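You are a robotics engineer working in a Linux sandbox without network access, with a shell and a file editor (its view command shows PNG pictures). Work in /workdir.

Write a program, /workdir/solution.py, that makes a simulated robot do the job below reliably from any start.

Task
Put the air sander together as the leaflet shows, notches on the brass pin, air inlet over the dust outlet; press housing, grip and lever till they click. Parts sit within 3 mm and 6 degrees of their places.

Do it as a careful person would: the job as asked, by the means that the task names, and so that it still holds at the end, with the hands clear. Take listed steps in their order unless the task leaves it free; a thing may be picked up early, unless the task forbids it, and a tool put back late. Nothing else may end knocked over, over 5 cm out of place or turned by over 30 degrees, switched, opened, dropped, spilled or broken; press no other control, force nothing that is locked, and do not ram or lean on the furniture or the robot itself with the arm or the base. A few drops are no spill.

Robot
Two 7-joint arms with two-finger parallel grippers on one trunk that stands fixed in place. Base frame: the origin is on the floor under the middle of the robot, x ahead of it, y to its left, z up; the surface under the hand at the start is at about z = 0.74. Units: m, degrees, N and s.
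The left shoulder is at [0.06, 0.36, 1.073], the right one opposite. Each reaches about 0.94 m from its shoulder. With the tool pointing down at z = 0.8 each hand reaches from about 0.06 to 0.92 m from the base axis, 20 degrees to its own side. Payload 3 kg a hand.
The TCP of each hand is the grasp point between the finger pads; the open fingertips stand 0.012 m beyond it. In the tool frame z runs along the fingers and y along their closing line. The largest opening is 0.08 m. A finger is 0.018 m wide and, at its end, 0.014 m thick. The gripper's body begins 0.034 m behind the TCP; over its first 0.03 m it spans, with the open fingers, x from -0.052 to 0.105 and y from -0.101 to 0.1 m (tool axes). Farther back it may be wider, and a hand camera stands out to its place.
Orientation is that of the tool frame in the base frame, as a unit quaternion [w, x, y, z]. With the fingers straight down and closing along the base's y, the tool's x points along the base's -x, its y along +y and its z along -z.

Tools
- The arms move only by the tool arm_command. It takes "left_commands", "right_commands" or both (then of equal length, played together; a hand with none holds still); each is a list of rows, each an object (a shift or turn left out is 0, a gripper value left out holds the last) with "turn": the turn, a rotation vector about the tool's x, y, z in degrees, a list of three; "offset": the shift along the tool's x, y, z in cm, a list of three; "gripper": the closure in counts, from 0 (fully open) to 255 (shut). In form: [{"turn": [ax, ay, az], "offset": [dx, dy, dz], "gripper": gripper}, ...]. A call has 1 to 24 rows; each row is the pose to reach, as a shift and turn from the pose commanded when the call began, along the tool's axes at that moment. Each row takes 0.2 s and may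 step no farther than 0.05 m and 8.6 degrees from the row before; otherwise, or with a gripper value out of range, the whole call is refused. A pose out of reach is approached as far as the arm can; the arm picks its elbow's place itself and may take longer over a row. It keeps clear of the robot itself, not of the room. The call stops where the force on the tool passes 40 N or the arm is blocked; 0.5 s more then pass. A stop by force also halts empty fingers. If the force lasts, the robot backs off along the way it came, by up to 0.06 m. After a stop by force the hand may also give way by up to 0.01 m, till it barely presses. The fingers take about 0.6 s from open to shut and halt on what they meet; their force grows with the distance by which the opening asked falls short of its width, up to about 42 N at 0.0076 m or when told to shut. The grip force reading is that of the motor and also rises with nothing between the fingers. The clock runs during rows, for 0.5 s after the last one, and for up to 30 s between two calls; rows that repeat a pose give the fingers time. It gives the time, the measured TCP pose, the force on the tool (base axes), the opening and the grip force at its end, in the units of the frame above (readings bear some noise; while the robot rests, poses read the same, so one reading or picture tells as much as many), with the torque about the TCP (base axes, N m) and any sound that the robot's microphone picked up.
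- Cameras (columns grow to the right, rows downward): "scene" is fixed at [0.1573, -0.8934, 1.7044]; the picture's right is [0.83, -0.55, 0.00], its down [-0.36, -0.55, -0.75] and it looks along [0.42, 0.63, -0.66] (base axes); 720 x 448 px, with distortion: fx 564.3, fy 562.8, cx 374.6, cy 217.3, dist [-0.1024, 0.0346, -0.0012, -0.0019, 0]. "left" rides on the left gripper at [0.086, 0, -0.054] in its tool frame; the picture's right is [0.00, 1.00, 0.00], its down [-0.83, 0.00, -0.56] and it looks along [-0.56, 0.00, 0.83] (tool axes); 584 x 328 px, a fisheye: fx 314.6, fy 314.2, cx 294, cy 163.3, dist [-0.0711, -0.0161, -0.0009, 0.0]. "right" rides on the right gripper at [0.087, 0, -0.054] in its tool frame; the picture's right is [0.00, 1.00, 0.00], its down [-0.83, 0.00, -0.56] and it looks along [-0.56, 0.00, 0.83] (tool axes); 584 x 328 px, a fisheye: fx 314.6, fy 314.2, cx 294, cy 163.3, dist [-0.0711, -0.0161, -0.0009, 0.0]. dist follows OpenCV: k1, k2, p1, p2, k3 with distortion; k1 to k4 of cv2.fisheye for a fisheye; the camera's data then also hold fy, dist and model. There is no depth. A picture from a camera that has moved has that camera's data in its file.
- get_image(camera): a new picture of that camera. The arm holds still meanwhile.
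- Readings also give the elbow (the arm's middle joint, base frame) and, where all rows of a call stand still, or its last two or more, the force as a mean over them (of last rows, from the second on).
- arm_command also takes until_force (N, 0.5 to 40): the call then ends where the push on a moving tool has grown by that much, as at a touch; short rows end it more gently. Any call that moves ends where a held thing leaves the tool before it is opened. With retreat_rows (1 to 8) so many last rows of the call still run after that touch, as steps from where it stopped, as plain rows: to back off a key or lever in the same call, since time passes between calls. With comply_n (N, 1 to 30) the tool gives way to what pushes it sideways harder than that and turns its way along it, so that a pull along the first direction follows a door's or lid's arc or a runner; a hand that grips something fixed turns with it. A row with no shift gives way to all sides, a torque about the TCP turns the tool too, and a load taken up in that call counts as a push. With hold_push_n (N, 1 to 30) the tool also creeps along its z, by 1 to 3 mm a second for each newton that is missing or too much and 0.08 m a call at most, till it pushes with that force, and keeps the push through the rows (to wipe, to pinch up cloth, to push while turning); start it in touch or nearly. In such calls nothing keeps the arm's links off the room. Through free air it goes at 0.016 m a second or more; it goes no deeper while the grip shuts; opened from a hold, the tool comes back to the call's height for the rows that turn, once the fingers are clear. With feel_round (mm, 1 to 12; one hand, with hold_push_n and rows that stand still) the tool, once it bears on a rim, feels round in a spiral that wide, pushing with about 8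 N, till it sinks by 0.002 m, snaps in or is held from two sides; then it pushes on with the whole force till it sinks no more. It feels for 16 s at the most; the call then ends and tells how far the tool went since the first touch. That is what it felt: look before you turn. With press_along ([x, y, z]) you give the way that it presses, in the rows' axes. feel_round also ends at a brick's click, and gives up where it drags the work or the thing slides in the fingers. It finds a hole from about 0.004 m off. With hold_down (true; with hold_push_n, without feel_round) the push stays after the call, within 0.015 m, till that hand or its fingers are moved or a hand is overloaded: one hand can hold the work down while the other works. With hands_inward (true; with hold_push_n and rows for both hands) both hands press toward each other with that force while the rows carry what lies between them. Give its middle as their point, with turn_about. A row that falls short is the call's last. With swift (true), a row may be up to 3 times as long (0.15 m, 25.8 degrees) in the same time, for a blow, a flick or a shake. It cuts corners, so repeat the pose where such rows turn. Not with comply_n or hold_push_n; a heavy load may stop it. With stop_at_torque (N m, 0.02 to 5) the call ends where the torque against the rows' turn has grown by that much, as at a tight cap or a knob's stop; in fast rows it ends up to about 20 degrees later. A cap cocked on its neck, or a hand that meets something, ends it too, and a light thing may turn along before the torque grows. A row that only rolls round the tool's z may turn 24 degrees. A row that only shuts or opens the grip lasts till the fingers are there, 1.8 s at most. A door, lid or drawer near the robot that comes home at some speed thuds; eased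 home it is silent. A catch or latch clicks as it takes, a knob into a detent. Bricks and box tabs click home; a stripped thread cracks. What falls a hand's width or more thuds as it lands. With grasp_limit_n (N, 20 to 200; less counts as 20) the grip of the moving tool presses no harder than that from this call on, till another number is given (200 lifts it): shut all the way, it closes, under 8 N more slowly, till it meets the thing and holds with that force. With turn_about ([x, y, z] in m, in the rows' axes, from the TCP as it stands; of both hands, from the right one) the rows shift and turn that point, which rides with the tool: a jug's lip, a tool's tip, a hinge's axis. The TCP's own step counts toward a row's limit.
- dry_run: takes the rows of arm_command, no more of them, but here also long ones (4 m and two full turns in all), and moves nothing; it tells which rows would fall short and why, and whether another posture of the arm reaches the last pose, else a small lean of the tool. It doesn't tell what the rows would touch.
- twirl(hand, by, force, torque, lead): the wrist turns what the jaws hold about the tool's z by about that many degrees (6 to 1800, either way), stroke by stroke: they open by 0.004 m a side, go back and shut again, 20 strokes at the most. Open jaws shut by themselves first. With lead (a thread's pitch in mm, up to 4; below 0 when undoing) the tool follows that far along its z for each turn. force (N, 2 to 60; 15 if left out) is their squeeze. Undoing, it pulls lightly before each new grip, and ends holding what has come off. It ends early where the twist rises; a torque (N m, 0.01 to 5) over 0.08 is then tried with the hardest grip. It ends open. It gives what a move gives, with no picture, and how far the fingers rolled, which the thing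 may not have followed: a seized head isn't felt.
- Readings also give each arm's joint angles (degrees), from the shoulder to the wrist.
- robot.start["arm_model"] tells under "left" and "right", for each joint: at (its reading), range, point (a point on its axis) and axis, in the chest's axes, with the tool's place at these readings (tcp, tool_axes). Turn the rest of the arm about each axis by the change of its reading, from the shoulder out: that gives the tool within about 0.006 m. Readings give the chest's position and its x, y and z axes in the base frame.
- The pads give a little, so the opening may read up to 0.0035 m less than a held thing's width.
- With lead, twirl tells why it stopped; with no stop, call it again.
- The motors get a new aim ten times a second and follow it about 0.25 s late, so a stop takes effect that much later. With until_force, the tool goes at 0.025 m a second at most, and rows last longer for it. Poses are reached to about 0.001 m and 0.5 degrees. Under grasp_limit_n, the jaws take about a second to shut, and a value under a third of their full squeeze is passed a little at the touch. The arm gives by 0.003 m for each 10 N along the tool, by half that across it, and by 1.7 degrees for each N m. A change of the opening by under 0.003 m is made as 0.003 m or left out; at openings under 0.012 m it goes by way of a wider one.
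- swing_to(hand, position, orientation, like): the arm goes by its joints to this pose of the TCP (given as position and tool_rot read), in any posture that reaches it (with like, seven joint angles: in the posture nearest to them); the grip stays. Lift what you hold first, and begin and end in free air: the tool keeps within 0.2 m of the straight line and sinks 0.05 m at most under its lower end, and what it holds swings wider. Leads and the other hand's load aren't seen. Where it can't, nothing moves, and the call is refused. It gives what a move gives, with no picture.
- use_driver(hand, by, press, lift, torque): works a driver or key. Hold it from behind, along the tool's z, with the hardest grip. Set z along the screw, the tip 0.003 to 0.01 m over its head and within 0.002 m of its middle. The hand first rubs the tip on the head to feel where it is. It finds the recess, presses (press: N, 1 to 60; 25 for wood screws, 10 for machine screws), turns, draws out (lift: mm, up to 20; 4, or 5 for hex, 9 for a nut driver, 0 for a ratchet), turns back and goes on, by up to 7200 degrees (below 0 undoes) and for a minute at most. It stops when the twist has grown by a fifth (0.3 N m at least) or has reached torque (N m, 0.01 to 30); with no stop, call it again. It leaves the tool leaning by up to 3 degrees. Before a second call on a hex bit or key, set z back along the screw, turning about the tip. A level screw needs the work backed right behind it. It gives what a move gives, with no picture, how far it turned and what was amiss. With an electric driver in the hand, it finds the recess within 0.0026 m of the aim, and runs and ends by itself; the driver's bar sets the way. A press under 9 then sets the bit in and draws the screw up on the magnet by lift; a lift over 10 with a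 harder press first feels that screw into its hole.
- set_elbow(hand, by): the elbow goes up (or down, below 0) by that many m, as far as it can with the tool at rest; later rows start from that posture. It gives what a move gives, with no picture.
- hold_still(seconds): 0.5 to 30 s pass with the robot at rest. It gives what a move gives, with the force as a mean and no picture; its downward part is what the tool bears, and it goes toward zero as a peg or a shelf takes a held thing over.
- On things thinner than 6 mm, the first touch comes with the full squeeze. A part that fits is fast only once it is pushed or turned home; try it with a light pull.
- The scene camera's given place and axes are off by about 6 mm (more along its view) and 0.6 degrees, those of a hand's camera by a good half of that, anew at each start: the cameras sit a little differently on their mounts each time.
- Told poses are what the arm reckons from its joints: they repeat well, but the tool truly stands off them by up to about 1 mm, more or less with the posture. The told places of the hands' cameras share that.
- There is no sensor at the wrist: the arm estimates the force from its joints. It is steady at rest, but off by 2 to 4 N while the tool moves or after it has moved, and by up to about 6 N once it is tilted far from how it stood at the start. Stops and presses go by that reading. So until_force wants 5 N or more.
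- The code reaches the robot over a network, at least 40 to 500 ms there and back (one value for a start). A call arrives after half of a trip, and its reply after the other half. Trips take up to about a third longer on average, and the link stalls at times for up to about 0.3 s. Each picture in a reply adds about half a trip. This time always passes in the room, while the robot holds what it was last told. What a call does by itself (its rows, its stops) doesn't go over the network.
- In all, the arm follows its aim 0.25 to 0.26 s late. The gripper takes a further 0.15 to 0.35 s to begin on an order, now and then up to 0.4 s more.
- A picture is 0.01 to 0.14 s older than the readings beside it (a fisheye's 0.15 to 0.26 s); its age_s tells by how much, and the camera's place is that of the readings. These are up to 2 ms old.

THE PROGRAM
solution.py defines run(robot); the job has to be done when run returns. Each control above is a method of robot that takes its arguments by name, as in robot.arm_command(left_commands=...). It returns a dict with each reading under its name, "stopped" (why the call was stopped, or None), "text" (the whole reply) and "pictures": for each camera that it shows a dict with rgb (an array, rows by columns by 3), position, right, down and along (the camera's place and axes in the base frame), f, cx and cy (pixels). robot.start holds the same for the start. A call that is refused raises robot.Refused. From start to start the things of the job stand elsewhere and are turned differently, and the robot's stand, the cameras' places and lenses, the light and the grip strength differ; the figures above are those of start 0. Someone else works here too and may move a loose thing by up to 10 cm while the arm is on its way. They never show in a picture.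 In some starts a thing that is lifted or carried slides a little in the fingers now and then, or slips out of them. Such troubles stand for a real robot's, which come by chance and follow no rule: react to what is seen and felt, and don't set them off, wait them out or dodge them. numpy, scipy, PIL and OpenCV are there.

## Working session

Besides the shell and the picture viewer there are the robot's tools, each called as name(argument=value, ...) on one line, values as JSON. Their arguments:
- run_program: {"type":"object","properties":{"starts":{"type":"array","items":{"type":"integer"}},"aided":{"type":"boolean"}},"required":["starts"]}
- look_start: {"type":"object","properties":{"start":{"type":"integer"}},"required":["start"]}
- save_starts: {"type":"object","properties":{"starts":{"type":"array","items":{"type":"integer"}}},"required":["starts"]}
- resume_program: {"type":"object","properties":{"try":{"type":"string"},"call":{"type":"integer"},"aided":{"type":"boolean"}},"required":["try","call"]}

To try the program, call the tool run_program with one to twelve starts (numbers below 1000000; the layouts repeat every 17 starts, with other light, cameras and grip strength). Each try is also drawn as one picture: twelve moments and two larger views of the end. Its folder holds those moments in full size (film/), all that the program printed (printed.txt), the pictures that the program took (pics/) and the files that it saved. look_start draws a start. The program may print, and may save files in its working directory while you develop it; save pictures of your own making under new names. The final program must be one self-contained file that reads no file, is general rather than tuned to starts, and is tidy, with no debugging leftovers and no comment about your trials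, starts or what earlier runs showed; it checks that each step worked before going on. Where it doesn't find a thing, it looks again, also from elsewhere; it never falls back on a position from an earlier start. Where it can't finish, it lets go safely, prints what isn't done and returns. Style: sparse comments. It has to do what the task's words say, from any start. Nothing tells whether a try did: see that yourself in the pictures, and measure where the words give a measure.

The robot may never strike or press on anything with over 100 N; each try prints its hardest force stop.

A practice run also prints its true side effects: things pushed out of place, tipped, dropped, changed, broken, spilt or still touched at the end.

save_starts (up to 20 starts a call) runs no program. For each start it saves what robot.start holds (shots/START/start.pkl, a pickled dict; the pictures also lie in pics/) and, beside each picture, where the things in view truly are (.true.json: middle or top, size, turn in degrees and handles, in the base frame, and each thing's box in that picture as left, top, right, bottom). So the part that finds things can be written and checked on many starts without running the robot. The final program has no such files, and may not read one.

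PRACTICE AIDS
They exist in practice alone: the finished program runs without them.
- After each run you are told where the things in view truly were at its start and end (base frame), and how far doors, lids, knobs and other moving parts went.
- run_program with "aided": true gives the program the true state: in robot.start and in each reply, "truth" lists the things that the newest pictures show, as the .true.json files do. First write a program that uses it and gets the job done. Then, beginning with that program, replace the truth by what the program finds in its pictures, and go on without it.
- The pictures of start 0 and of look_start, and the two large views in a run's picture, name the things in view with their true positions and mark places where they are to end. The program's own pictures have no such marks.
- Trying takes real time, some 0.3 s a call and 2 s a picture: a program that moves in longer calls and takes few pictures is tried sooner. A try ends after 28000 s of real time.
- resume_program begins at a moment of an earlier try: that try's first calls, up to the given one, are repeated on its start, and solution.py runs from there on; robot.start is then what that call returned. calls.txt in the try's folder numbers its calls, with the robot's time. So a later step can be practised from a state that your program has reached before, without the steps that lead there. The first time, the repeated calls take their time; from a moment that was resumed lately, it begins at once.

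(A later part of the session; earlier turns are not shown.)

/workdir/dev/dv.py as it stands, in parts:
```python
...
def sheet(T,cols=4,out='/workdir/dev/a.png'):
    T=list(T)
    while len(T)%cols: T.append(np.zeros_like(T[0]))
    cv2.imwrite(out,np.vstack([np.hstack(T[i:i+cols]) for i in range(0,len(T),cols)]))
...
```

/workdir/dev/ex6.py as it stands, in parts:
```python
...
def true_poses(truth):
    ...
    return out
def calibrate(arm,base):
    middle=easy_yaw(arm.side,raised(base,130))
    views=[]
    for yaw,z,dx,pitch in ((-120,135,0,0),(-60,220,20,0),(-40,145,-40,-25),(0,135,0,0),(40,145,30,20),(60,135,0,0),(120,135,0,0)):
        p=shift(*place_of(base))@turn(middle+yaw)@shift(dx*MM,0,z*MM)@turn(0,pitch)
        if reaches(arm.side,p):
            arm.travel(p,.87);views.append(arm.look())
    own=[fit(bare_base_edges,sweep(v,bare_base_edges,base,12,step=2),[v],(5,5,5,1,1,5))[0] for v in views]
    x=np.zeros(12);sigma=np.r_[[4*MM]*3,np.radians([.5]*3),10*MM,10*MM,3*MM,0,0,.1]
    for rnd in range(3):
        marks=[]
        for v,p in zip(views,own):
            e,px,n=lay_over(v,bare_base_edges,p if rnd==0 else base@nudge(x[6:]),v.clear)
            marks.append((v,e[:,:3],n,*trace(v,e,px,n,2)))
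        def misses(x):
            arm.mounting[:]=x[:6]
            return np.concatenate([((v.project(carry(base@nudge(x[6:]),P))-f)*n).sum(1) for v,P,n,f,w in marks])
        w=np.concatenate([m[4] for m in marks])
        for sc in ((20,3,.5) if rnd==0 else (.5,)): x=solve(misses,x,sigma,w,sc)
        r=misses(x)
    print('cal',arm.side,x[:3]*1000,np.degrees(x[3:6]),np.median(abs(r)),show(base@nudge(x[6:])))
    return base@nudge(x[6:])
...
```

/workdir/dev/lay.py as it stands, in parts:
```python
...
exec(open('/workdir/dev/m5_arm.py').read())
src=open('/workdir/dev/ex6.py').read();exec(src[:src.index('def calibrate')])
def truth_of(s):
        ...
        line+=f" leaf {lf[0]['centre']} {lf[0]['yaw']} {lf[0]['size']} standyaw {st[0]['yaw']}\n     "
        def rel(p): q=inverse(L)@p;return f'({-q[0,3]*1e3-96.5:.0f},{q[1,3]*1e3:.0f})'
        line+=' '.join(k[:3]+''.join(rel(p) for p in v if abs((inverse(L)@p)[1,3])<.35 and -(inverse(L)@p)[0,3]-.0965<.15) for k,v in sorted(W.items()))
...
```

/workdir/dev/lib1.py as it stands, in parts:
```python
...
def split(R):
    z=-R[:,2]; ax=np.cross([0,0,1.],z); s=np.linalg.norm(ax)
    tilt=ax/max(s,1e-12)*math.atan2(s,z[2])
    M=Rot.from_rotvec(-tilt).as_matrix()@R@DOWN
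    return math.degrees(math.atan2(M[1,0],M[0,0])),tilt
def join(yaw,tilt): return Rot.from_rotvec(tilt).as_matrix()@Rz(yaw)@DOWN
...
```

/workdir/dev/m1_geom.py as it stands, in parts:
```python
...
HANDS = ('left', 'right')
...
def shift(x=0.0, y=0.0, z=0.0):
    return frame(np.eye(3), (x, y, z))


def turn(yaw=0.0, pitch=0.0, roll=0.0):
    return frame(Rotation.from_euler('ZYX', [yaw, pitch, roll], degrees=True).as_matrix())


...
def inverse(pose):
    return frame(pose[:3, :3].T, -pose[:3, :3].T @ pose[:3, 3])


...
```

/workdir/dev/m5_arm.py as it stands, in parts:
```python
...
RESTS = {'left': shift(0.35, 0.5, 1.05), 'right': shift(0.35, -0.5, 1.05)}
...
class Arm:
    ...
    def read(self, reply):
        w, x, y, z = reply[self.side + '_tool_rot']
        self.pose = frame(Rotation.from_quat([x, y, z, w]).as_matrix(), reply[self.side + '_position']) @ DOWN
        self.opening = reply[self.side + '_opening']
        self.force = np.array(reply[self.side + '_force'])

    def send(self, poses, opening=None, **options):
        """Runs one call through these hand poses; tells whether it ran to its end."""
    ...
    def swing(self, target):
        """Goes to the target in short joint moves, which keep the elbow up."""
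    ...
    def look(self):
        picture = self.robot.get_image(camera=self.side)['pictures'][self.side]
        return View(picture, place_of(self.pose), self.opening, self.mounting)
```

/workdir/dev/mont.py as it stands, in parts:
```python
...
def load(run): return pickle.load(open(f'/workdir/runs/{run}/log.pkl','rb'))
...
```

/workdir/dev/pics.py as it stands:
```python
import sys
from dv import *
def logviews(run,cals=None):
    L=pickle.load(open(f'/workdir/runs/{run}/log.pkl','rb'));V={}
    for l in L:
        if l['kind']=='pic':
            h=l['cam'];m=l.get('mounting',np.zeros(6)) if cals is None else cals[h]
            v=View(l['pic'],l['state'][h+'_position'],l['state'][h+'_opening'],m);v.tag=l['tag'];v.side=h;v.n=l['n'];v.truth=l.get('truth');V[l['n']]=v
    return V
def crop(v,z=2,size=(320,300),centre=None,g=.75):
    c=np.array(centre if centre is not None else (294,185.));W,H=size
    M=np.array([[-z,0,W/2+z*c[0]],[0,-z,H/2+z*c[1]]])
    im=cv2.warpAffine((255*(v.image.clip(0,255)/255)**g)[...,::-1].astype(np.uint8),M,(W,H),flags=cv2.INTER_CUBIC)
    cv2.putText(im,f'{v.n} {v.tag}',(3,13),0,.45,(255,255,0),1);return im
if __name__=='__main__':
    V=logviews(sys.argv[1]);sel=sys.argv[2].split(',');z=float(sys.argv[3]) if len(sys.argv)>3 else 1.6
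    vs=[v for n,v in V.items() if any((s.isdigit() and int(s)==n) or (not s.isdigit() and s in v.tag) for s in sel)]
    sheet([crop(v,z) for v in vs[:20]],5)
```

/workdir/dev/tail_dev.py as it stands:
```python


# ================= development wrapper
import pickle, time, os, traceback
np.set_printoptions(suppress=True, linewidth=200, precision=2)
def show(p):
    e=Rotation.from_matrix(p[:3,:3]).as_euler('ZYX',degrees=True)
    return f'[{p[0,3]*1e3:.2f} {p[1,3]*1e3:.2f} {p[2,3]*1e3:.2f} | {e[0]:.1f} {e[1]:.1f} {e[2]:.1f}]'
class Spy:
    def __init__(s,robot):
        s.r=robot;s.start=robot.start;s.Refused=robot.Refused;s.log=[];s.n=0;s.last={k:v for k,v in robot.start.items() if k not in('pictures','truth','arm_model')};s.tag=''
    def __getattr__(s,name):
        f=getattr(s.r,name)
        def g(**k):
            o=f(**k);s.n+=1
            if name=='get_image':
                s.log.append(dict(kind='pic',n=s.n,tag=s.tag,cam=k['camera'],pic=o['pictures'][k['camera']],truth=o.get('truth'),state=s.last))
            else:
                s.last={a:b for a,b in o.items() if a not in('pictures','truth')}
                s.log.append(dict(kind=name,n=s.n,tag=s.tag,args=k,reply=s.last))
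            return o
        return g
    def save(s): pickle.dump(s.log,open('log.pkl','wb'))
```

```bash
cd /workdir/dev; cat > ex7.py <<'EOF'
def run(robot):
    R=Spy(robot);A={s:Arm(R,s) for s in HANDS}
    R.tag='survey'
    for s,spots in (('right',((.62,-.28),(.38,-.25))),('left',((.62,.30),(.62,.0),(.38,.0),(.38,.28)))):
        for x,y in spots:
            A[s].swing(shift(x,y,1.04));A[s].send([A[s].aim]);A[s].look()
        A[s].swing(RESTS[s])
    R.log.append(dict(kind='truth',n=0,truth=robot.start['truth']))
    R.save()
EOF
cat m1_geom.py m2_view.py m3_parts.py m5_arm.py tail_dev.py ex7.py > ../solution.py
```

```text
(no output)
```

run_program(starts=[34,35,36,37,38,39,40,41,42], aided=true)

```text
start 34: the program ran to its end; ended at 38 s after 26 calls; force stops 0; side effects: none; picture: runs/011_start34/film.png
truly, at the start (base frame, m): sander base middle [0.656, -0.051, 0.788], turned -99.0 degrees; end plate middle [0.563, 0.099, 0.745], turned -100.0 degrees; end plate middle [0.541, 0.342, 0.745], turned 62.0 degrees; motor cylinder middle [0.654, 0.23, 0.753], turned -79.0 degrees; slotted rotor middle [0.746, 0.102, 0.753], turned -36.0 degrees; rotor vane middle [0.789, -0.114, 0.759], turned -89.0 degrees; rotor vane middle [0.79, -0.154, 0.759], turned -89.0 degrees; rotor vane middle [0.791, -0.194, 0.759], turned -89.0 degrees; rotor vane middle [0.792, -0.234, 0.759], turned -89.0 degrees; rotor vane middle [0.792, -0.274, 0.759], turned -89.0 degrees; ball bearing middle [0.737, 0.24, 0.744], turned 42.0 degrees; sander housing middle [0.502, -0.186, 0.774], turned 83.0 degrees; palm grip middle [0.802, 0.321, 0.749], turned 60.0 degrees; throttle lever middle [0.832, -0.37, 0.746], turned 162.0 degrees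; lever rest middle [0.7, -0.285, 0.747], turned -90.0 degrees; vane stand middle [0.791, -0.194, 0.747], turned -89.0 degrees
truly, at the end (base frame, m): sander base middle [0.656, -0.051, 0.788], turned -99.0 degrees; end plate middle [0.563, 0.099, 0.745], turned -100.0 degrees; end plate middle [0.541, 0.342, 0.745], turned 62.0 degrees; motor cylinder middle [0.654, 0.23, 0.753], turned -79.0 degrees; slotted rotor middle [0.746, 0.102, 0.753], turned -36.0 degrees; rotor vane middle [0.789, -0.114, 0.759], turned -89.0 degrees; rotor vane middle [0.79, -0.154, 0.759], turned -89.0 degrees; rotor vane middle [0.791, -0.194, 0.759], turned -89.0 degrees; rotor vane middle [0.792, -0.234, 0.759], turned -89.0 degrees; rotor vane middle [0.792, -0.274, 0.759], turned -89.0 degrees; ball bearing middle [0.737, 0.24, 0.744], turned 42.0 degrees; sander housing middle [0.502, -0.186, 0.774], turned 83.0 degrees; palm grip middle [0.802, 0.321, 0.749], turned 60.0 degrees; throttle lever middle [0.832, -0.37, 0.746], turned 162.0 degrees

start 35: the program ran to its end; ended at 28 s after 27 calls; force stops 0; side effects: none; picture: runs/011_start35/film.png
truly, at the start (base frame, m): sander base middle [0.404, 0.088, 0.788], turned 85.0 degrees; end plate middle [0.752, 0.329, 0.745], turned 152.0 degrees; end plate middle [0.583, 0.157, 0.745], turned -105.0 degrees; motor cylinder middle [0.482, 0.284, 0.753], turned 42.0 degrees; slotted rotor middle [0.726, 0.23, 0.753], turned -118.0 degrees; rotor vane middle [0.671, -0.011, 0.759], turned -85.0 degrees; rotor vane middle [0.674, -0.05, 0.759], turned -85.0 degrees; rotor vane middle [0.677, -0.09, 0.759], turned -85.0 degrees; rotor vane middle [0.681, -0.13, 0.759], turned -85.0 degrees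; rotor vane middle [0.684, -0.17, 0.759], turned -85.0 degrees; ball bearing middle [0.408, 0.255, 0.744], turned -19.0 degrees; sander housing middle [0.424, -0.199, 0.774], turned -107.0 degrees; palm grip middle [0.61, 0.336, 0.749], turned 19.0 degrees; throttle lever middle [0.652, -0.332, 0.746], turned 0.0 degrees; leaflet middle [0.864, -0.066, 0.873], turned -88.0 degrees; vane stand middle [0.677, -0.09, 0.747], turned -85.0 degrees
truly, at the end (base frame, m): sander base middle [0.404, 0.088, 0.788], turned 85.0 degrees; end plate middle [0.752, 0.329, 0.745], turned 152.0 degrees; end plate middle [0.583, 0.157, 0.745], turned -105.0 degrees; motor cylinder middle [0.482, 0.284, 0.753], turned 42.0 degrees; slotted rotor middle [0.726, 0.23, 0.753], turned -118.0 degrees; rotor vane middle [0.671, -0.011, 0.759], turned -85.0 degrees; rotor vane middle [0.674, -0.05, 0.759], turned -85.0 degrees; rotor vane middle [0.677, -0.09, 0.759], turned -85.0 degrees; rotor vane middle [0.681, -0.13, 0.759], turned -85.0 degrees; rotor vane middle [0.684, -0.17, 0.759], turned -85.0 degrees; ball bearing middle [0.408, 0.255, 0.744], turned -19.0 degrees; sander housing middle [0.424, -0.199, 0.774], turned -107.0 degrees; palm grip middle [0.61, 0.336, 0.749], turned 19.0 degrees; throttle lever middle [0.652, -0.332, 0.746], turned 0.0 degrees

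start 36: the program ran to its end; ended at 31 s after 28 calls; force stops 0; side effects: none; picture: runs/011_start36/film.png
truly, at the start (base frame, m): sander base middle [0.495, -0.155, 0.788], turned -135.0 degrees; end plate middle [0.376, 0.228, 0.745], turned -152.0 degrees; end plate middle [0.626, 0.077, 0.745], turned -8.0 degrees; motor cylinder middle [0.392, 0.05, 0.753], turned -110.0 degrees; slotted rotor middle [0.592, -0.014, 0.753], turned 92.0 degrees; rotor vane middle [0.701, -0.225, 0.759], turned -92.0 degrees; rotor vane middle [0.699, -0.265, 0.759], turned -92.0 degrees; rotor vane middle [0.698, -0.305, 0.759], turned -92.0 degrees; rotor vane middle [0.697, -0.345, 0.759], turned -92.0 degrees; rotor vane middle [0.695, -0.385, 0.759], turned -92.0 degrees; ball bearing middle [0.519, 0.029, 0.744], turned 36.0 degrees; sander housing middle [0.426, -0.353, 0.774], turned 62.0 degrees; palm grip middle [0.731, 0.105, 0.749], turned 139.0 degrees; throttle lever middle [0.673, -0.125, 0.746], turned -157.0 degrees; lever rest middle [0.6, -0.385, 0.747], turned -90.0 degrees; vane stand middle [0.698, -0.305, 0.747], turned -92.0 degrees
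truly, at the end (base frame, m): sander base middle [0.495, -0.155, 0.788], turned -135.0 degrees; end plate middle [0.376, 0.228, 0.745], turned -152.0 degrees; end plate middle [0.626, 0.077, 0.745], turned -8.0 degrees; motor cylinder middle [0.392, 0.05, 0.753], turned -110.0 degrees; slotted rotor middle [0.592, -0.014, 0.753], turned 92.0 degrees; rotor vane middle [0.701, -0.225, 0.759], turned -92.0 degrees; rotor vane middle [0.699, -0.265, 0.759], turned -92.0 degrees; rotor vane middle [0.698, -0.305, 0.759], turned -92.0 degrees; rotor vane middle [0.697, -0.345, 0.759], turned -92.0 degrees; rotor vane middle [0.695, -0.385, 0.759], turned -92.0 degrees; ball bearing middle [0.519, 0.029, 0.744], turned 36.0 degrees; sander housing middle [0.426, -0.353, 0.774], turned 62.0 degrees; palm grip middle [0.731, 0.105, 0.749], turned 139.0 degrees; throttle lever middle [0.673, -0.125, 0.746], turned -157.0 degrees; lever rest middle [0.6, -0.385, 0.747], turned -90.0 degrees

start 37: the program ran to its end; ended at 29 s after 27 calls; force stops 0; side effects: none; picture: runs/011_start37/film.png
truly, at the start (base frame, m): sander base middle [0.507, 0.096, 0.788], turned -49.0 degrees; end plate middle [0.799, 0.306, 0.745], turned -41.0 degrees; end plate middle [0.565, 0.25, 0.745], turned -25.0 degrees; motor cylinder middle [0.646, 0.044, 0.753], turned 97.0 degrees; slotted rotor middle [0.485, 0.319, 0.753], turned 104.0 degrees; rotor vane middle [0.751, -0.129, 0.759], turned -89.0 degrees; rotor vane middle [0.751, -0.169, 0.759], turned -89.0 degrees; rotor vane middle [0.751, -0.209, 0.759], turned -89.0 degrees; rotor vane middle [0.752, -0.249, 0.759], turned -89.0 degrees; rotor vane middle [0.752, -0.289, 0.759], turned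 -89.0 degrees; ball bearing middle [0.639, 0.131, 0.744], turned 48.0 degrees; sander housing middle [0.7, -0.04, 0.774], turned -4.0 degrees; palm grip middle [0.741, 0.212, 0.749], turned -156.0 degrees; throttle lever middle [0.614, -0.204, 0.746], turned 101.0 degrees; lever rest middle [0.65, -0.285, 0.747], turned -90.0 degrees; vane stand middle [0.751, -0.209, 0.747], turned -89.0 degrees
truly, at the end (base frame, m): sander base middle [0.507, 0.096, 0.788], turned -49.0 degrees; end plate middle [0.799, 0.306, 0.745], turned -41.0 degrees; end plate middle [0.565, 0.25, 0.745], turned -25.0 degrees; motor cylinder middle [0.646, 0.044, 0.753], turned 97.0 degrees; slotted rotor middle [0.485, 0.319, 0.753], turned 104.0 degrees; rotor vane middle [0.751, -0.129, 0.759], turned -89.0 degrees; rotor vane middle [0.751, -0.169, 0.759], turned -89.0 degrees; rotor vane middle [0.751, -0.209, 0.759], turned -89.0 degrees; rotor vane middle [0.752, -0.249, 0.759], turned -89.0 degrees; rotor vane middle [0.752, -0.289, 0.759], turned -89.0 degrees; ball bearing middle [0.639, 0.131, 0.744], turned 48.0 degrees; sander housing middle [0.7, -0.04, 0.774], turned -4.0 degrees; palm grip middle [0.741, 0.212, 0.749], turned -156.0 degrees; throttle lever middle [0.614, -0.204, 0.746], turned 101.0 degrees

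start 38: the program ran to its end; ended at 29 s after 28 calls; force stops 0; side effects: none; picture: runs/011_start38/film.png
truly, at the start (base frame, m): sander base middle [0.422, 0.062, 0.788], turned 167.0 degrees; end plate middle [0.794, 0.375, 0.745], turned -135.0 degrees; end plate middle [0.484, 0.426, 0.745], turned -61.0 degrees; motor cylinder middle [0.555, 0.32, 0.753], turned -99.0 degrees; slotted rotor middle [0.69, 0.153, 0.753], turned -17.0 degrees; rotor vane middle [0.661, 0.003, 0.759], turned -120.0 degrees; rotor vane middle [0.641, -0.031, 0.759], turned -120.0 degrees; rotor vane middle [0.621, -0.066, 0.759], turned -120.0 degrees; rotor vane middle [0.601, -0.101, 0.759], turned -120.0 degrees; rotor vane middle [0.582, -0.135, 0.759], turned -120.0 degrees; ball bearing middle [0.631, 0.21, 0.744], turned 143.0 degrees; sander housing middle [0.376, -0.119, 0.774], turned -162.0 degrees; palm grip middle [0.689, 0.313, 0.749], turned 5.0 degrees; throttle lever middle [0.683, -0.244, 0.746], turned -11.0 degrees; lever rest middle [0.6, -0.235, 0.747], turned -90.0 degrees; vane stand middle [0.621, -0.066, 0.747], turned -120.0 degrees
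truly, at the end (base frame, m): sander base middle [0.422, 0.062, 0.788], turned 167.0 degrees; end plate middle [0.794, 0.375, 0.745], turned -135.0 degrees; end plate middle [0.484, 0.426, 0.745], turned -61.0 degrees; motor cylinder middle [0.555, 0.32, 0.753], turned -99.0 degrees; slotted rotor middle [0.69, 0.153, 0.753], turned -17.0 degrees; rotor vane middle [0.661, 0.003, 0.759], turned -120.0 degrees; rotor vane middle [0.641, -0.031, 0.759], turned -120.0 degrees; rotor vane middle [0.621, -0.066, 0.759], turned -120.0 degrees; rotor vane middle [0.601, -0.101, 0.759], turned -120.0 degrees; rotor vane middle [0.582, -0.135, 0.759], turned -120.0 degrees; ball bearing middle [0.631, 0.21, 0.744], turned 143.0 degrees; sander housing middle [0.376, -0.119, 0.774], turned -162.0 degrees; palm grip middle [0.689, 0.313, 0.749], turned 5.0 degrees; throttle lever middle [0.683, -0.244, 0.746], turned -11.0 degrees

start 39: the program ran to its end; ended at 25 s after 26 calls; force stops 0; side effects: none; picture: runs/011_start39/film.png
truly, at the start (base frame, m): sander base middle [0.511, 0.048, 0.788], turned -85.0 degrees; end plate middle [0.712, 0.266, 0.745], turned -48.0 degrees; end plate middle [0.696, 0.444, 0.745], turned -6.0 degrees; motor cylinder middle [0.778, 0.178, 0.753], turned 28.0 degrees; slotted rotor middle [0.643, 0.176, 0.753], turned 172.0 degrees; rotor vane middle [0.802, -0.061, 0.759], turned -92.0 degrees; rotor vane middle [0.801, -0.101, 0.759], turned -92.0 degrees; rotor vane middle [0.799, -0.141, 0.759], turned -92.0 degrees; rotor vane middle [0.798, -0.181, 0.759], turned -92.0 degrees; rotor vane middle [0.796, -0.221, 0.759], turned -92.0 degrees; ball bearing middle [0.633, 0.262, 0.744], turned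 -158.0 degrees; sander housing middle [0.725, 0.068, 0.774], turned 88.0 degrees; palm grip middle [0.543, 0.2, 0.749], turned 13.0 degrees; throttle lever middle [0.64, 0.043, 0.746], turned -105.0 degrees; lever rest middle [0.7, -0.235, 0.747], turned -90.0 degrees; vane stand middle [0.799, -0.141, 0.747], turned -92.0 degrees
truly, at the end (base frame, m): sander base middle [0.511, 0.048, 0.788], turned -85.0 degrees; end plate middle [0.712, 0.266, 0.745], turned -48.0 degrees; end plate middle [0.696, 0.444, 0.745], turned -6.0 degrees; motor cylinder middle [0.778, 0.178, 0.753], turned 28.0 degrees; slotted rotor middle [0.643, 0.176, 0.753], turned 172.0 degrees; rotor vane middle [0.801, -0.101, 0.759], turned -92.0 degrees; rotor vane middle [0.799, -0.141, 0.759], turned -92.0 degrees; rotor vane middle [0.798, -0.181, 0.759], turned -92.0 degrees; ball bearing middle [0.633, 0.262, 0.744], turned -158.0 degrees; sander housing middle [0.725, 0.068, 0.774], turned 88.0 degrees; palm grip middle [0.543, 0.2, 0.749], turned 13.0 degrees; throttle lever middle [0.64, 0.043, 0.746], turned -105.0 degrees

start 40: the program ran to its end; ended at 38 s after 26 calls; force stops 0; side effects: none; picture: runs/011_start40/film.png
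truly, at the start (base frame, m): sander base middle [0.653, 0.038, 0.788], turned -84.0 degrees; end plate middle [0.768, 0.02, 0.745], turned -166.0 degrees; end plate middle [0.492, 0.168, 0.745], turned 178.0 degrees; motor cylinder middle [0.734, 0.191, 0.753], turned 32.0 degrees; slotted rotor middle [0.587, 0.179, 0.753], turned -70.0 degrees; rotor vane middle [0.83, -0.053, 0.759], turned -88.0 degrees; rotor vane middle [0.831, -0.093, 0.759], turned -88.0 degrees; rotor vane middle [0.832, -0.133, 0.759], turned -88.0 degrees; rotor vane middle [0.833, -0.173, 0.759], turned -88.0 degrees; rotor vane middle [0.834, -0.213, 0.759], turned -88.0 degrees; ball bearing middle [0.713, 0.377, 0.744], turned -119.0 degrees; sander housing middle [0.705, -0.126, 0.774], turned -108.0 degrees; palm grip middle [0.832, 0.316, 0.749], turned -171.0 degrees; throttle lever middle [0.575, -0.202, 0.746], turned -104.0 degrees; lever rest middle [0.75, -0.235, 0.747], turned -90.0 degrees; vane stand middle [0.832, -0.133, 0.747], turned -88.0 degrees
truly, at the end (base frame, m): sander base middle [0.653, 0.038, 0.788], turned -84.0 degrees; end plate middle [0.768, 0.02, 0.745], turned -166.0 degrees; end plate middle [0.492, 0.168, 0.745], turned 178.0 degrees; motor cylinder middle [0.734, 0.191, 0.753], turned 32.0 degrees; slotted rotor middle [0.587, 0.179, 0.753], turned -70.0 degrees; rotor vane middle [0.83, -0.053, 0.759], turned -88.0 degrees; rotor vane middle [0.831, -0.093, 0.759], turned -88.0 degrees; rotor vane middle [0.832, -0.133, 0.759], turned -88.0 degrees; rotor vane middle [0.834, -0.213, 0.759], turned -88.0 degrees; ball bearing middle [0.713, 0.377, 0.744], turned -119.0 degrees; sander housing middle [0.705, -0.126, 0.774], turned -108.0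 degrees; palm grip middle [0.832, 0.316, 0.749], turned -171.0 degrees; throttle lever middle [0.575, -0.202, 0.746], turned -104.0 degrees

start 41: the program ran to its end; ended at 28 s after 26 calls; force stops 0; side effects: none; picture: runs/011_start41/film.png
truly, at the start (base frame, m): sander base middle [0.529, -0.007, 0.788], turned 4.0 degrees; end plate middle [0.542, 0.243, 0.745], turned 11.0 degrees; end plate middle [0.522, 0.114, 0.745], turned 76.0 degrees; motor cylinder middle [0.677, 0.107, 0.753], turned 123.0 degrees; slotted rotor middle [0.675, 0.266, 0.753], turned -123.0 degrees; rotor vane middle [0.793, -0.157, 0.759], turned -82.0 degrees; rotor vane middle [0.799, -0.197, 0.759], turned -82.0 degrees; rotor vane middle [0.804, -0.236, 0.759], turned -82.0 degrees; rotor vane middle [0.81, -0.276, 0.759], turned -82.0 degrees; rotor vane middle [0.816, -0.315, 0.759], turned -82.0 degrees; ball bearing middle [0.753, 0.138, 0.744], turned 29.0 degrees; sander housing middle [0.549, -0.181, 0.774], turned 152.0 degrees; palm grip middle [0.587, 0.392, 0.749], turned 93.0 degrees; throttle lever middle [0.673, 0.02, 0.746], turned -114.0 degrees; lever rest middle [0.7, -0.285, 0.747], turned -90.0 degrees; vane stand middle [0.804, -0.236, 0.747], turned -82.0 degrees
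truly, at the end (base frame, m): sander base middle [0.529, -0.007, 0.788], turned 4.0 degrees; end plate middle [0.542, 0.243, 0.745], turned 11.0 degrees; end plate middle [0.522, 0.114, 0.745], turned 76.0 degrees; motor cylinder middle [0.677, 0.107, 0.753], turned 123.0 degrees; slotted rotor middle [0.675, 0.266, 0.753], turned -123.0 degrees; rotor vane middle [0.793, -0.157, 0.759], turned -82.0 degrees; rotor vane middle [0.799, -0.197, 0.759], turned -82.0 degrees; rotor vane middle [0.81, -0.276, 0.759], turned -82.0 degrees; rotor vane middle [0.816, -0.315, 0.759], turned -82.0 degrees; ball bearing middle [0.753, 0.138, 0.744], turned 29.0 degrees; sander housing middle [0.549, -0.181, 0.774], turned 152.0 degrees; palm grip middle [0.587, 0.392, 0.749], turned 93.0 degrees; throttle lever middle [0.673, 0.02, 0.746], turned -114.0 degrees

start 42: the program ran to its end; ended at 26 s after 26 calls; force stops 0; side effects: none; picture: runs/011_start42/film.png
truly, at the start (base frame, m): sander base middle [0.63, 0.027, 0.788], turned -73.0 degrees; end plate middle [0.37, 0.348, 0.745], turned 38.0 degrees; end plate middle [0.441, 0.155, 0.745], turned -171.0 degrees; motor cylinder middle [0.496, 0.071, 0.753], turned 149.0 degrees; slotted rotor middle [0.581, -0.178, 0.753], turned -72.0 degrees; rotor vane middle [0.682, -0.108, 0.759], turned -90.0 degrees; rotor vane middle [0.682, -0.148, 0.759], turned -90.0 degrees; rotor vane middle [0.682, -0.188, 0.759], turned -90.0 degrees; rotor vane middle [0.683, -0.228, 0.759], turned -90.0 degrees; rotor vane middle [0.683, -0.268, 0.759], turned -90.0 degrees; ball bearing middle [0.584, 0.423, 0.744], turned 67.0 degrees; sander housing middle [0.412, 0.022, 0.774], turned 88.0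 degrees; palm grip middle [0.571, 0.303, 0.749], turned -135.0 degrees; throttle lever middle [0.727, -0.386, 0.746], turned 20.0 degrees; lever rest middle [0.6, -0.285, 0.747], turned -90.0 degrees; vane stand middle [0.682, -0.188, 0.747], turned -90.0 degrees
truly, at the end (base frame, m): sander base middle [0.63, 0.027, 0.788], turned -73.0 degrees; end plate middle [0.37, 0.348, 0.745], turned 38.0 degrees; end plate middle [0.441, 0.155, 0.745], turned -171.0 degrees; motor cylinder middle [0.496, 0.071, 0.753], turned 149.0 degrees; slotted rotor middle [0.581, -0.178, 0.753], turned -72.0 degrees; rotor vane middle [0.682, -0.108, 0.759], turned -90.0 degrees; rotor vane middle [0.682, -0.148, 0.759], turned -90.0 degrees; rotor vane middle [0.682, -0.188, 0.759], turned -90.0 degrees; rotor vane middle [0.683, -0.228, 0.759], turned -90.0 degrees; rotor vane middle [0.683, -0.268, 0.759], turned -90.0 degrees; ball bearing middle [0.584, 0.423, 0.744], turned 67.0 degrees; sander housing middle [0.412, 0.022, 0.774], turned 88.0 degrees; palm grip middle [0.571, 0.303, 0.749], turned -135.0 degrees; throttle lever middle [0.727, -0.386, 0.746], turned 20.0 degrees; lever rest middle [0.6, -0.285, 0.747], turned -90.0 degrees
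```

run_program(starts=[43,44,45,46,47,48,49,50], aided=true)

```text
start 43: the program ran to its end; ended at 42 s after 28 calls; force stops 0; side effects: none; picture: runs/012_start43/film.png
truly, at the start (base frame, m): sander base middle [0.531, -0.077, 0.788], turned -85.0 degrees; end plate middle [0.503, 0.184, 0.745], turned 126.0 degrees; end plate middle [0.411, 0.241, 0.745], turned 82.0 degrees; motor cylinder middle [0.691, -0.043, 0.753], turned -9.0 degrees; slotted rotor middle [0.669, 0.117, 0.753], turned 26.0 degrees; rotor vane middle [0.689, -0.188, 0.759], turned -88.0 degrees; rotor vane middle [0.69, -0.228, 0.759], turned -88.0 degrees; rotor vane middle [0.692, -0.268, 0.759], turned -88.0 degrees; rotor vane middle [0.693, -0.308, 0.759], turned -88.0 degrees; rotor vane middle [0.695, -0.348, 0.759], turned -88.0 degrees; ball bearing middle [0.576, 0.246, 0.744], turned -126.0 degrees; sander housing middle [0.572, -0.234, 0.774], turned 130.0 degrees; palm grip middle [0.583, 0.08, 0.749], turned 148.0 degrees; throttle lever middle [0.777, -0.31, 0.746], turned -13.0 degrees; lever rest middle [0.6, -0.335, 0.747], turned -90.0 degrees; vane stand middle [0.692, -0.268, 0.747], turned -88.0 degrees
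truly, at the end (base frame, m): sander base middle [0.531, -0.077, 0.788], turned -85.0 degrees; end plate middle [0.503, 0.184, 0.745], turned 126.0 degrees; end plate middle [0.411, 0.241, 0.745], turned 82.0 degrees; motor cylinder middle [0.691, -0.043, 0.753], turned -9.0 degrees; slotted rotor middle [0.669, 0.117, 0.753], turned 26.0 degrees; rotor vane middle [0.689, -0.188, 0.759], turned -88.0 degrees; rotor vane middle [0.69, -0.228, 0.759], turned -88.0 degrees; rotor vane middle [0.692, -0.268, 0.759], turned -88.0 degrees; rotor vane middle [0.693, -0.308, 0.759], turned -88.0 degrees; rotor vane middle [0.695, -0.348, 0.759], turned -88.0 degrees; ball bearing middle [0.576, 0.246, 0.744], turned -126.0 degrees; sander housing middle [0.572, -0.234, 0.774], turned 130.0 degrees; palm grip middle [0.583, 0.08, 0.749], turned 148.0 degrees; throttle lever middle [0.777, -0.31, 0.746], turned -13.0 degrees; lever rest middle [0.6, -0.335, 0.747], turned -90.0 degrees

start 44: the program ran to its end; ended at 38 s after 26 calls; force stops 0; side effects: none; picture: runs/012_start44/film.png
truly, at the start (base frame, m): sander base middle [0.474, 0.075, 0.788], turned -162.0 degrees; end plate middle [0.522, 0.235, 0.745], turned 128.0 degrees; end plate middle [0.634, 0.304, 0.745], turned 8.0 degrees; motor cylinder middle [0.72, 0.318, 0.753], turned -93.0 degrees; slotted rotor middle [0.395, 0.372, 0.753], turned 9.0 degrees; rotor vane middle [0.679, -0.028, 0.759], turned -85.0 degrees; rotor vane middle [0.683, -0.068, 0.759], turned -85.0 degrees; rotor vane middle [0.687, -0.108, 0.759], turned -85.0 degrees; rotor vane middle [0.69, -0.148, 0.759], turned -85.0 degrees; rotor vane middle [0.694, -0.188, 0.759], turned -85.0 degrees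; ball bearing middle [0.675, 0.401, 0.744], turned -149.0 degrees; sander housing middle [0.682, 0.1, 0.774], turned -100.0 degrees; palm grip middle [0.549, 0.425, 0.749], turned 107.0 degrees; throttle lever middle [0.669, -0.279, 0.746], turned 80.0 degrees; lever rest middle [0.6, -0.235, 0.747], turned -90.0 degrees; vane stand middle [0.687, -0.108, 0.747], turned -85.0 degrees
truly, at the end (base frame, m): sander base middle [0.474, 0.075, 0.788], turned -162.0 degrees; end plate middle [0.522, 0.235, 0.745], turned 128.0 degrees; end plate middle [0.634, 0.304, 0.745], turned 8.0 degrees; motor cylinder middle [0.72, 0.318, 0.753], turned -93.0 degrees; slotted rotor middle [0.395, 0.372, 0.753], turned 9.0 degrees; rotor vane middle [0.679, -0.028, 0.759], turned -85.0 degrees; rotor vane middle [0.683, -0.068, 0.759], turned -85.0 degrees; rotor vane middle [0.687, -0.108, 0.759], turned -85.0 degrees; rotor vane middle [0.69, -0.148, 0.759], turned -85.0 degrees; rotor vane middle [0.694, -0.188, 0.759], turned -85.0 degrees; ball bearing middle [0.675, 0.401, 0.744], turned -149.0 degrees; sander housing middle [0.682, 0.1, 0.774], turned -100.0 degrees; palm grip middle [0.549, 0.425, 0.749], turned 107.0 degrees; throttle lever middle [0.669, -0.279, 0.746], turned 80.0 degrees

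start 45: the program ran to its end; ended at 26 s after 27 calls; force stops 0; side effects: none; picture: runs/012_start45/film.png
truly, at the start (base frame, m): sander base middle [0.552, 0.019, 0.788], turned 27.0 degrees; end plate middle [0.818, 0.286, 0.745], turned 91.0 degrees; end plate middle [0.46, 0.153, 0.745], turned 172.0 degrees; motor cylinder middle [0.688, 0.259, 0.753], turned 97.0 degrees; slotted rotor middle [0.642, 0.156, 0.753], turned 120.0 degrees; rotor vane middle [0.774, -0.01, 0.759], turned -73.0 degrees; rotor vane middle [0.786, -0.048, 0.759], turned -73.0 degrees; rotor vane middle [0.797, -0.086, 0.759], turned -73.0 degrees; rotor vane middle [0.809, -0.125, 0.759], turned -73.0 degrees; rotor vane middle [0.821, -0.163, 0.759], turned -73.0 degrees; ball bearing middle [0.704, 0.166, 0.744], turned 154.0 degrees; sander housing middle [0.479, -0.123, 0.774], turned -172.0 degrees; palm grip middle [0.587, 0.407, 0.749], turned 143.0 degrees; throttle lever middle [0.871, -0.332, 0.746], turned 38.0 degrees; lever rest middle [0.7, -0.285, 0.747], turned -90.0 degrees; vane stand middle [0.797, -0.086, 0.747], turned -73.0 degrees
truly, at the end (base frame, m): sander base middle [0.552, 0.019, 0.788], turned 27.0 degrees; end plate middle [0.818, 0.286, 0.745], turned 91.0 degrees; end plate middle [0.46, 0.153, 0.745], turned 172.0 degrees; motor cylinder middle [0.688, 0.259, 0.753], turned 97.0 degrees; slotted rotor middle [0.642, 0.156, 0.753], turned 120.0 degrees; rotor vane middle [0.774, -0.01, 0.759], turned -73.0 degrees; rotor vane middle [0.786, -0.048, 0.759], turned -73.0 degrees; rotor vane middle [0.797, -0.086, 0.759], turned -73.0 degrees; rotor vane middle [0.809, -0.125, 0.759], turned -73.0 degrees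; rotor vane middle [0.821, -0.163, 0.759], turned -73.0 degrees; ball bearing middle [0.704, 0.166, 0.744], turned 154.0 degrees; sander housing middle [0.479, -0.123, 0.774], turned -172.0 degrees; palm grip middle [0.587, 0.407, 0.749], turned 143.0 degrees; throttle lever middle [0.871, -0.332, 0.746], turned 38.0 degrees

start 46: the program ran to its end; ended at 32 s after 27 calls; force stops 0; side effects: none; picture: runs/012_start46/film.png
truly, at the start (base frame, m): sander base middle [0.607, -0.075, 0.788], turned 178.0 degrees; end plate middle [0.496, 0.106, 0.745], turned -156.0 degrees; end plate middle [0.744, 0.016, 0.745], turned 126.0 degrees; motor cylinder middle [0.71, 0.144, 0.753], turned 126.0 degrees; slotted rotor middle [0.789, 0.25, 0.753], turned -115.0 degrees; rotor vane middle [0.762, -0.063, 0.759], turned -92.0 degrees; rotor vane middle [0.761, -0.103, 0.759], turned -92.0 degrees; rotor vane middle [0.759, -0.143, 0.759], turned -92.0 degrees; rotor vane middle [0.758, -0.183, 0.759], turned -92.0 degrees; rotor vane middle [0.756, -0.223, 0.759], turned -92.0 degrees; ball bearing middle [0.58, 0.056, 0.744], turned 143.0 degrees; sander housing middle [0.658, -0.222, 0.774], turned -1.0 degrees; palm grip middle [0.479, 0.279, 0.749], turned 131.0 degrees; throttle lever middle [0.442, -0.257, 0.746], turned 8.0 degrees; lever rest middle [0.7, -0.335, 0.747], turned -90.0 degrees; vane stand middle [0.759, -0.143, 0.747], turned -92.0 degrees
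truly, at the end (base frame, m): sander base middle [0.607, -0.075, 0.788], turned 178.0 degrees; end plate middle [0.496, 0.106, 0.745], turned -156.0 degrees; end plate middle [0.744, 0.016, 0.745], turned 126.0 degrees; motor cylinder middle [0.71, 0.144, 0.753], turned 126.0 degrees; slotted rotor middle [0.789, 0.25, 0.753], turned -115.0 degrees; rotor vane middle [0.762, -0.063, 0.759], turned -92.0 degrees; rotor vane middle [0.761, -0.103, 0.759], turned -92.0 degrees; rotor vane middle [0.759, -0.143, 0.759], turned -92.0 degrees; rotor vane middle [0.758, -0.183, 0.759], turned -92.0 degrees; rotor vane middle [0.756, -0.223, 0.759], turned -92.0 degrees; ball bearing middle [0.58, 0.056, 0.744], turned 143.0 degrees; sander housing middle [0.658, -0.222, 0.774], turned -1.0 degrees; palm grip middle [0.479, 0.279, 0.749], turned 131.0 degrees; throttle lever middle [0.442, -0.257, 0.746], turned 8.0 degrees

start 47: the program ran to its end; ended at 32 s after 26 calls; force stops 0; side effects: none; picture: runs/012_start47/film.png
truly, at the start (base frame, m): sander base middle [0.581, -0.029, 0.788], turned -176.0 degrees; end plate middle [0.429, 0.094, 0.745], turned -142.0 degrees; end plate middle [0.411, -0.002, 0.745], turned 150.0 degrees; motor cylinder middle [0.628, 0.264, 0.753], turned -72.0 degrees; slotted rotor middle [0.595, -0.225, 0.753], turned 45.0 degrees; rotor vane middle [0.706, -0.143, 0.759], turned -99.0 degrees; rotor vane middle [0.699, -0.182, 0.759], turned -99.0 degrees; rotor vane middle [0.693, -0.222, 0.759], turned -99.0 degrees; rotor vane middle [0.687, -0.261, 0.759], turned -99.0 degrees; rotor vane middle [0.68, -0.301, 0.759], turned -99.0 degrees; ball bearing middle [0.416, 0.16, 0.744], turned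 -133.0 degrees; sander housing middle [0.419, -0.294, 0.774], turned 114.0 degrees; palm grip middle [0.468, 0.287, 0.749], turned 103.0 degrees; throttle lever middle [0.38, -0.161, 0.746], turned 97.0 degrees; lever rest middle [0.6, -0.335, 0.747], turned -90.0 degrees; vane stand middle [0.693, -0.222, 0.747], turned -99.0 degrees
truly, at the end (base frame, m): sander base middle [0.581, -0.029, 0.788], turned -176.0 degrees; end plate middle [0.429, 0.094, 0.745], turned -142.0 degrees; end plate middle [0.411, -0.002, 0.745], turned 150.0 degrees; motor cylinder middle [0.628, 0.264, 0.753], turned -72.0 degrees; slotted rotor middle [0.595, -0.225, 0.753], turned 45.0 degrees; rotor vane middle [0.706, -0.143, 0.759], turned -99.0 degrees; rotor vane middle [0.699, -0.182, 0.759], turned -99.0 degrees; rotor vane middle [0.693, -0.222, 0.759], turned -99.0 degrees; rotor vane middle [0.687, -0.261, 0.759], turned -99.0 degrees; rotor vane middle [0.68, -0.301, 0.759], turned -99.0 degrees; ball bearing middle [0.416, 0.16, 0.744], turned -133.0 degrees; sander housing middle [0.419, -0.294, 0.774], turned 114.0 degrees; palm grip middle [0.468, 0.287, 0.749], turned 103.0 degrees; throttle lever middle [0.38, -0.161, 0.746], turned 97.0 degrees; lever rest middle [0.6, -0.335, 0.747], turned -90.0 degrees

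start 48: the program ran to its end; ended at 33 s after 26 calls; force stops 0; side effects: none; picture: runs/012_start48/film.png
truly, at the start (base frame, m): sander base middle [0.675, -0.044, 0.788], turned -103.0 degrees; end plate middle [0.646, 0.106, 0.745], turned 151.0 degrees; end plate middle [0.801, 0.011, 0.745], turned 36.0 degrees; motor cylinder middle [0.901, 0.27, 0.753], turned 105.0 degrees; slotted rotor middle [0.857, 0.092, 0.753], turned 51.0 degrees; rotor vane middle [0.825, -0.191, 0.759], turned -81.0 degrees; rotor vane middle [0.831, -0.231, 0.759], turned -81.0 degrees; rotor vane middle [0.837, -0.27, 0.759], turned -81.0 degrees; rotor vane middle [0.843, -0.31, 0.759], turned -81.0 degrees; rotor vane middle [0.85, -0.349, 0.759], turned -81.0 degrees; ball bearing middle [0.738, 0.071, 0.744], turned -4.0 degrees; sander housing middle [0.656, -0.23, 0.774], turned 57.0 degrees; palm grip middle [0.563, 0.151, 0.749], turned -178.0 degrees; throttle lever middle [0.641, -0.402, 0.746], turned 124.0 degrees; lever rest middle [0.75, -0.385, 0.747], turned -90.0 degrees; vane stand middle [0.837, -0.27, 0.747], turned -81.0 degrees
truly, at the end (base frame, m): sander base middle [0.675, -0.044, 0.788], turned -103.0 degrees; end plate middle [0.646, 0.106, 0.745], turned 151.0 degrees; end plate middle [0.801, 0.011, 0.745], turned 36.0 degrees; motor cylinder middle [0.901, 0.27, 0.753], turned 105.0 degrees; slotted rotor middle [0.857, 0.092, 0.753], turned 51.0 degrees; rotor vane middle [0.837, -0.27, 0.759], turned -81.0 degrees; rotor vane middle [0.85, -0.349, 0.759], turned -81.0 degrees; ball bearing middle [0.738, 0.071, 0.744], turned -4.0 degrees; sander housing middle [0.656, -0.23, 0.774], turned 57.0 degrees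; palm grip middle [0.563, 0.151, 0.749], turned -178.0 degrees; throttle lever middle [0.641, -0.402, 0.746], turned 124.0 degrees

start 49: the program ran to its end; ended at 32 s after 27 calls; force stops 0; side effects: none; picture: runs/012_start49/film.png
truly, at the start (base frame, m): sander base middle [0.698, 0.005, 0.788], turned -93.0 degrees; end plate middle [0.548, -0.017, 0.745], turned -145.0 degrees; end plate middle [0.723, 0.219, 0.745], turned 156.0 degrees; motor cylinder middle [0.617, 0.261, 0.753], turned -70.0 degrees; slotted rotor middle [0.56, 0.055, 0.753], turned 88.0 degrees; rotor vane middle [0.827, -0.112, 0.759], turned -85.0 degrees; rotor vane middle [0.83, -0.152, 0.759], turned -85.0 degrees; rotor vane middle [0.833, -0.192, 0.759], turned -85.0 degrees; rotor vane middle [0.837, -0.231, 0.759], turned -85.0 degrees; rotor vane middle [0.84, -0.271, 0.759], turned -85.0 degrees; ball bearing middle [0.835, 0.07, 0.744], turned -122.0 degrees; sander housing middle [0.609, -0.173, 0.774], turned 114.0 degrees; palm grip middle [0.739, 0.336, 0.749], turned 12.0 degrees; throttle lever middle [0.631, -0.33, 0.746], turned -12.0 degrees; lever rest middle [0.75, -0.285, 0.747], turned -90.0 degrees
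truly, at the end (base frame, m): sander base middle [0.698, 0.005, 0.788], turned -93.0 degrees; end plate middle [0.548, -0.017, 0.745], turned -145.0 degrees; end plate middle [0.723, 0.219, 0.745], turned 156.0 degrees; motor cylinder middle [0.617, 0.261, 0.753], turned -70.0 degrees; slotted rotor middle [0.56, 0.055, 0.753], turned 88.0 degrees; rotor vane middle [0.837, -0.231, 0.759], turned -85.0 degrees; rotor vane middle [0.84, -0.271, 0.759], turned -85.0 degrees; ball bearing middle [0.835, 0.07, 0.744], turned -122.0 degrees; sander housing middle [0.609, -0.173, 0.774], turned 114.0 degrees; palm grip middle [0.739, 0.336, 0.749], turned 12.0 degrees; throttle lever middle [0.631, -0.33, 0.746], turned -12.0 degrees

start 50: the program ran to its end; ended at 41 s after 28 calls; force stops 0; side effects: none; picture: runs/012_start50/film.png
truly, at the start (base frame, m): sander base middle [0.612, -0.091, 0.788], turned -91.0 degrees; end plate middle [0.78, 0.055, 0.745], turned 110.0 degrees; end plate middle [0.659, 0.202, 0.745], turned -84.0 degrees; motor cylinder middle [0.494, -0.099, 0.753], turned 56.0 degrees; slotted rotor middle [0.728, -0.05, 0.753], turned -104.0 degrees; rotor vane middle [0.751, -0.188, 0.759], turned -87.0 degrees; rotor vane middle [0.753, -0.228, 0.759], turned -87.0 degrees; rotor vane middle [0.755, -0.268, 0.759], turned -87.0 degrees; rotor vane middle [0.758, -0.308, 0.759], turned -87.0 degrees; rotor vane middle [0.76, -0.348, 0.759], turned -87.0 degrees; ball bearing middle [0.761, 0.227, 0.744], turned 128.0 degrees; sander housing middle [0.491, -0.252, 0.774], turned 155.0 degrees; palm grip middle [0.688, 0.068, 0.749], turned -132.0 degrees; throttle lever middle [0.788, -0.09, 0.746],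 turned -78.0 degrees; lever rest middle [0.65, -0.335, 0.747], turned -90.0 degrees; vane stand middle [0.755, -0.268, 0.747], turned -87.0 degrees
truly, at the end (base frame, m): sander base middle [0.612, -0.091, 0.788], turned -91.0 degrees; end plate middle [0.78, 0.055, 0.745], turned 110.0 degrees; end plate middle [0.659, 0.202, 0.745], turned -84.0 degrees; motor cylinder middle [0.494, -0.099, 0.753], turned 56.0 degrees; slotted rotor middle [0.728, -0.05, 0.753], turned -104.0 degrees; rotor vane middle [0.751, -0.188, 0.759], turned -87.0 degrees; rotor vane middle [0.753, -0.228, 0.759], turned -87.0 degrees; rotor vane middle [0.755, -0.268, 0.759], turned -87.0 degrees; rotor vane middle [0.758, -0.308, 0.759], turned -87.0 degrees; rotor vane middle [0.76, -0.348, 0.759], turned -87.0 degrees; ball bearing middle [0.761, 0.227, 0.744], turned 128.0 degrees; sander housing middle [0.491, -0.252, 0.774], turned 155.0 degrees; palm grip middle [0.688, 0.068, 0.749], turned -132.0 degrees; throttle lever middle [0.788, -0.09, 0.746], turned -78.0 degrees
```

```bash
cd /workdir/dev; cat > sv.py <<'EOF'
import glob
from pics import *
src=open('/workdir/dev/ex6.py').read();exec(src[:src.index('def calibrate')])
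def survey_of(s):
    run=glob.glob(f'/workdir/runs/01[12]_start{s}')[0].split('/')[-1]
    V=list(logviews(run).values());L=pickle.load(open(f'/workdir/runs/{run}/log.pkl','rb'))
    T={}
    for t in L[-1]['truth']+[t for v in V for t in v.truth]:
        if not any(k[0]==t['name'] and np.linalg.norm(np.subtract(k[1],t['centre']))<.005 for k in T): T[(t['name'],tuple(t['centre']))]=t
    return V,list(T.values())
if __name__=='__main__':
    T=[]
    for s in (37,48):
        V,tr=survey_of(s)
        T+=[cv2.resize(v.image.clip(0,255).astype(np.uint8)[::-1,::-1,::-1],None,fx=.9,fy=.9,interpolation=cv2.INTER_AREA) for v in V]
    sheet(T,3)
    for s in range(34,51):
        V,tr=survey_of(s);W=true_poses(tr);lf=[t for t in tr if t['name']=='leaflet']
        line=f'{s} '
        if lf:
            L=shift(*lf[0]['centre'][:2],.74)@turn(lf[0]['yaw']+90);line+=f"{lf[0]['centre'][:2]} {lf[0]['yaw']} "
            def rel(p): q=inverse(L)@p;return f'({-q[0,3]*1e3-96.5:.0f},{q[1,3]*1e3:.0f})'
            for k,v in sorted(W.items()):
                r=''.join(rel(p) for p in v if abs((inverse(L)@p)[1,3])<.32 and -(inverse(L)@p)[0,3]-.0965<.12)
                if r: line+=' '+k[:3]+r
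        print(line)
EOF
python3 sv.py
```

```text
34 [0.947, -0.052] -94.0  lev(23,-318) rot(115,140) van(57,-73)(53,-113)(49,-153)(45,-192)(43,-232)
35 [0.864, -0.066] -88.0  lev(97,-259) rot(31,301) van(94,62)(93,23)(91,-17)(89,-58)(87,-98)
36 [0.86, -0.225] -92.0  lev(119,82) van(62,-6)(63,-46)(63,-86)(62,-126)(63,-166)
37 [0.908, -0.074] -85.0  gri(45,299) van(65,-41)(68,-81)(72,-121)(74,-161)(78,-201)
38 [0.861, 0.059] -95.0  gri(97,238) pla(-2,309) rot(82,79) van(98,-73)(115,-109)
39 [0.975, 0.155] -85.0  cyl(98,40) van(95,-200)(99,-240)(105,-280)(109,-319)
40 
41 [0.972, 0.126] -87.0  van(97,-273)(93,-314)
42 [0.861, 0.011] -80.0  van(100,-86)(107,-126)(114,-165)
43 [0.901, -0.031] -89.0  cyl(114,-8) lev(5,-284) van(118,-153)(118,-193)(117,-233)(116,-273)(115,-313)
44 [0.863, 0.056] -97.0  cyl(77,243) hou(87,50) van(76,-106)(67,-145)(58,-184)(50,-224)(42,-263)
45 
46 [0.973, -0.016] -98.0  van(106,-76)(101,-116)(98,-156)(93,-195)(90,-235)
47 [0.878, 0.04] -86.0  van(88,-171)(98,-209)(106,-248)(115,-287)
48 
49 [0.986, 0.055] -89.0  bea(54,18) van(65,-164)(63,-204)(61,-244)(57,-283)
50 [0.948, -0.059] -83.0  bea(54,307) lev(64,-39) pla(56,134) van(115,-104)(118,-144)
```

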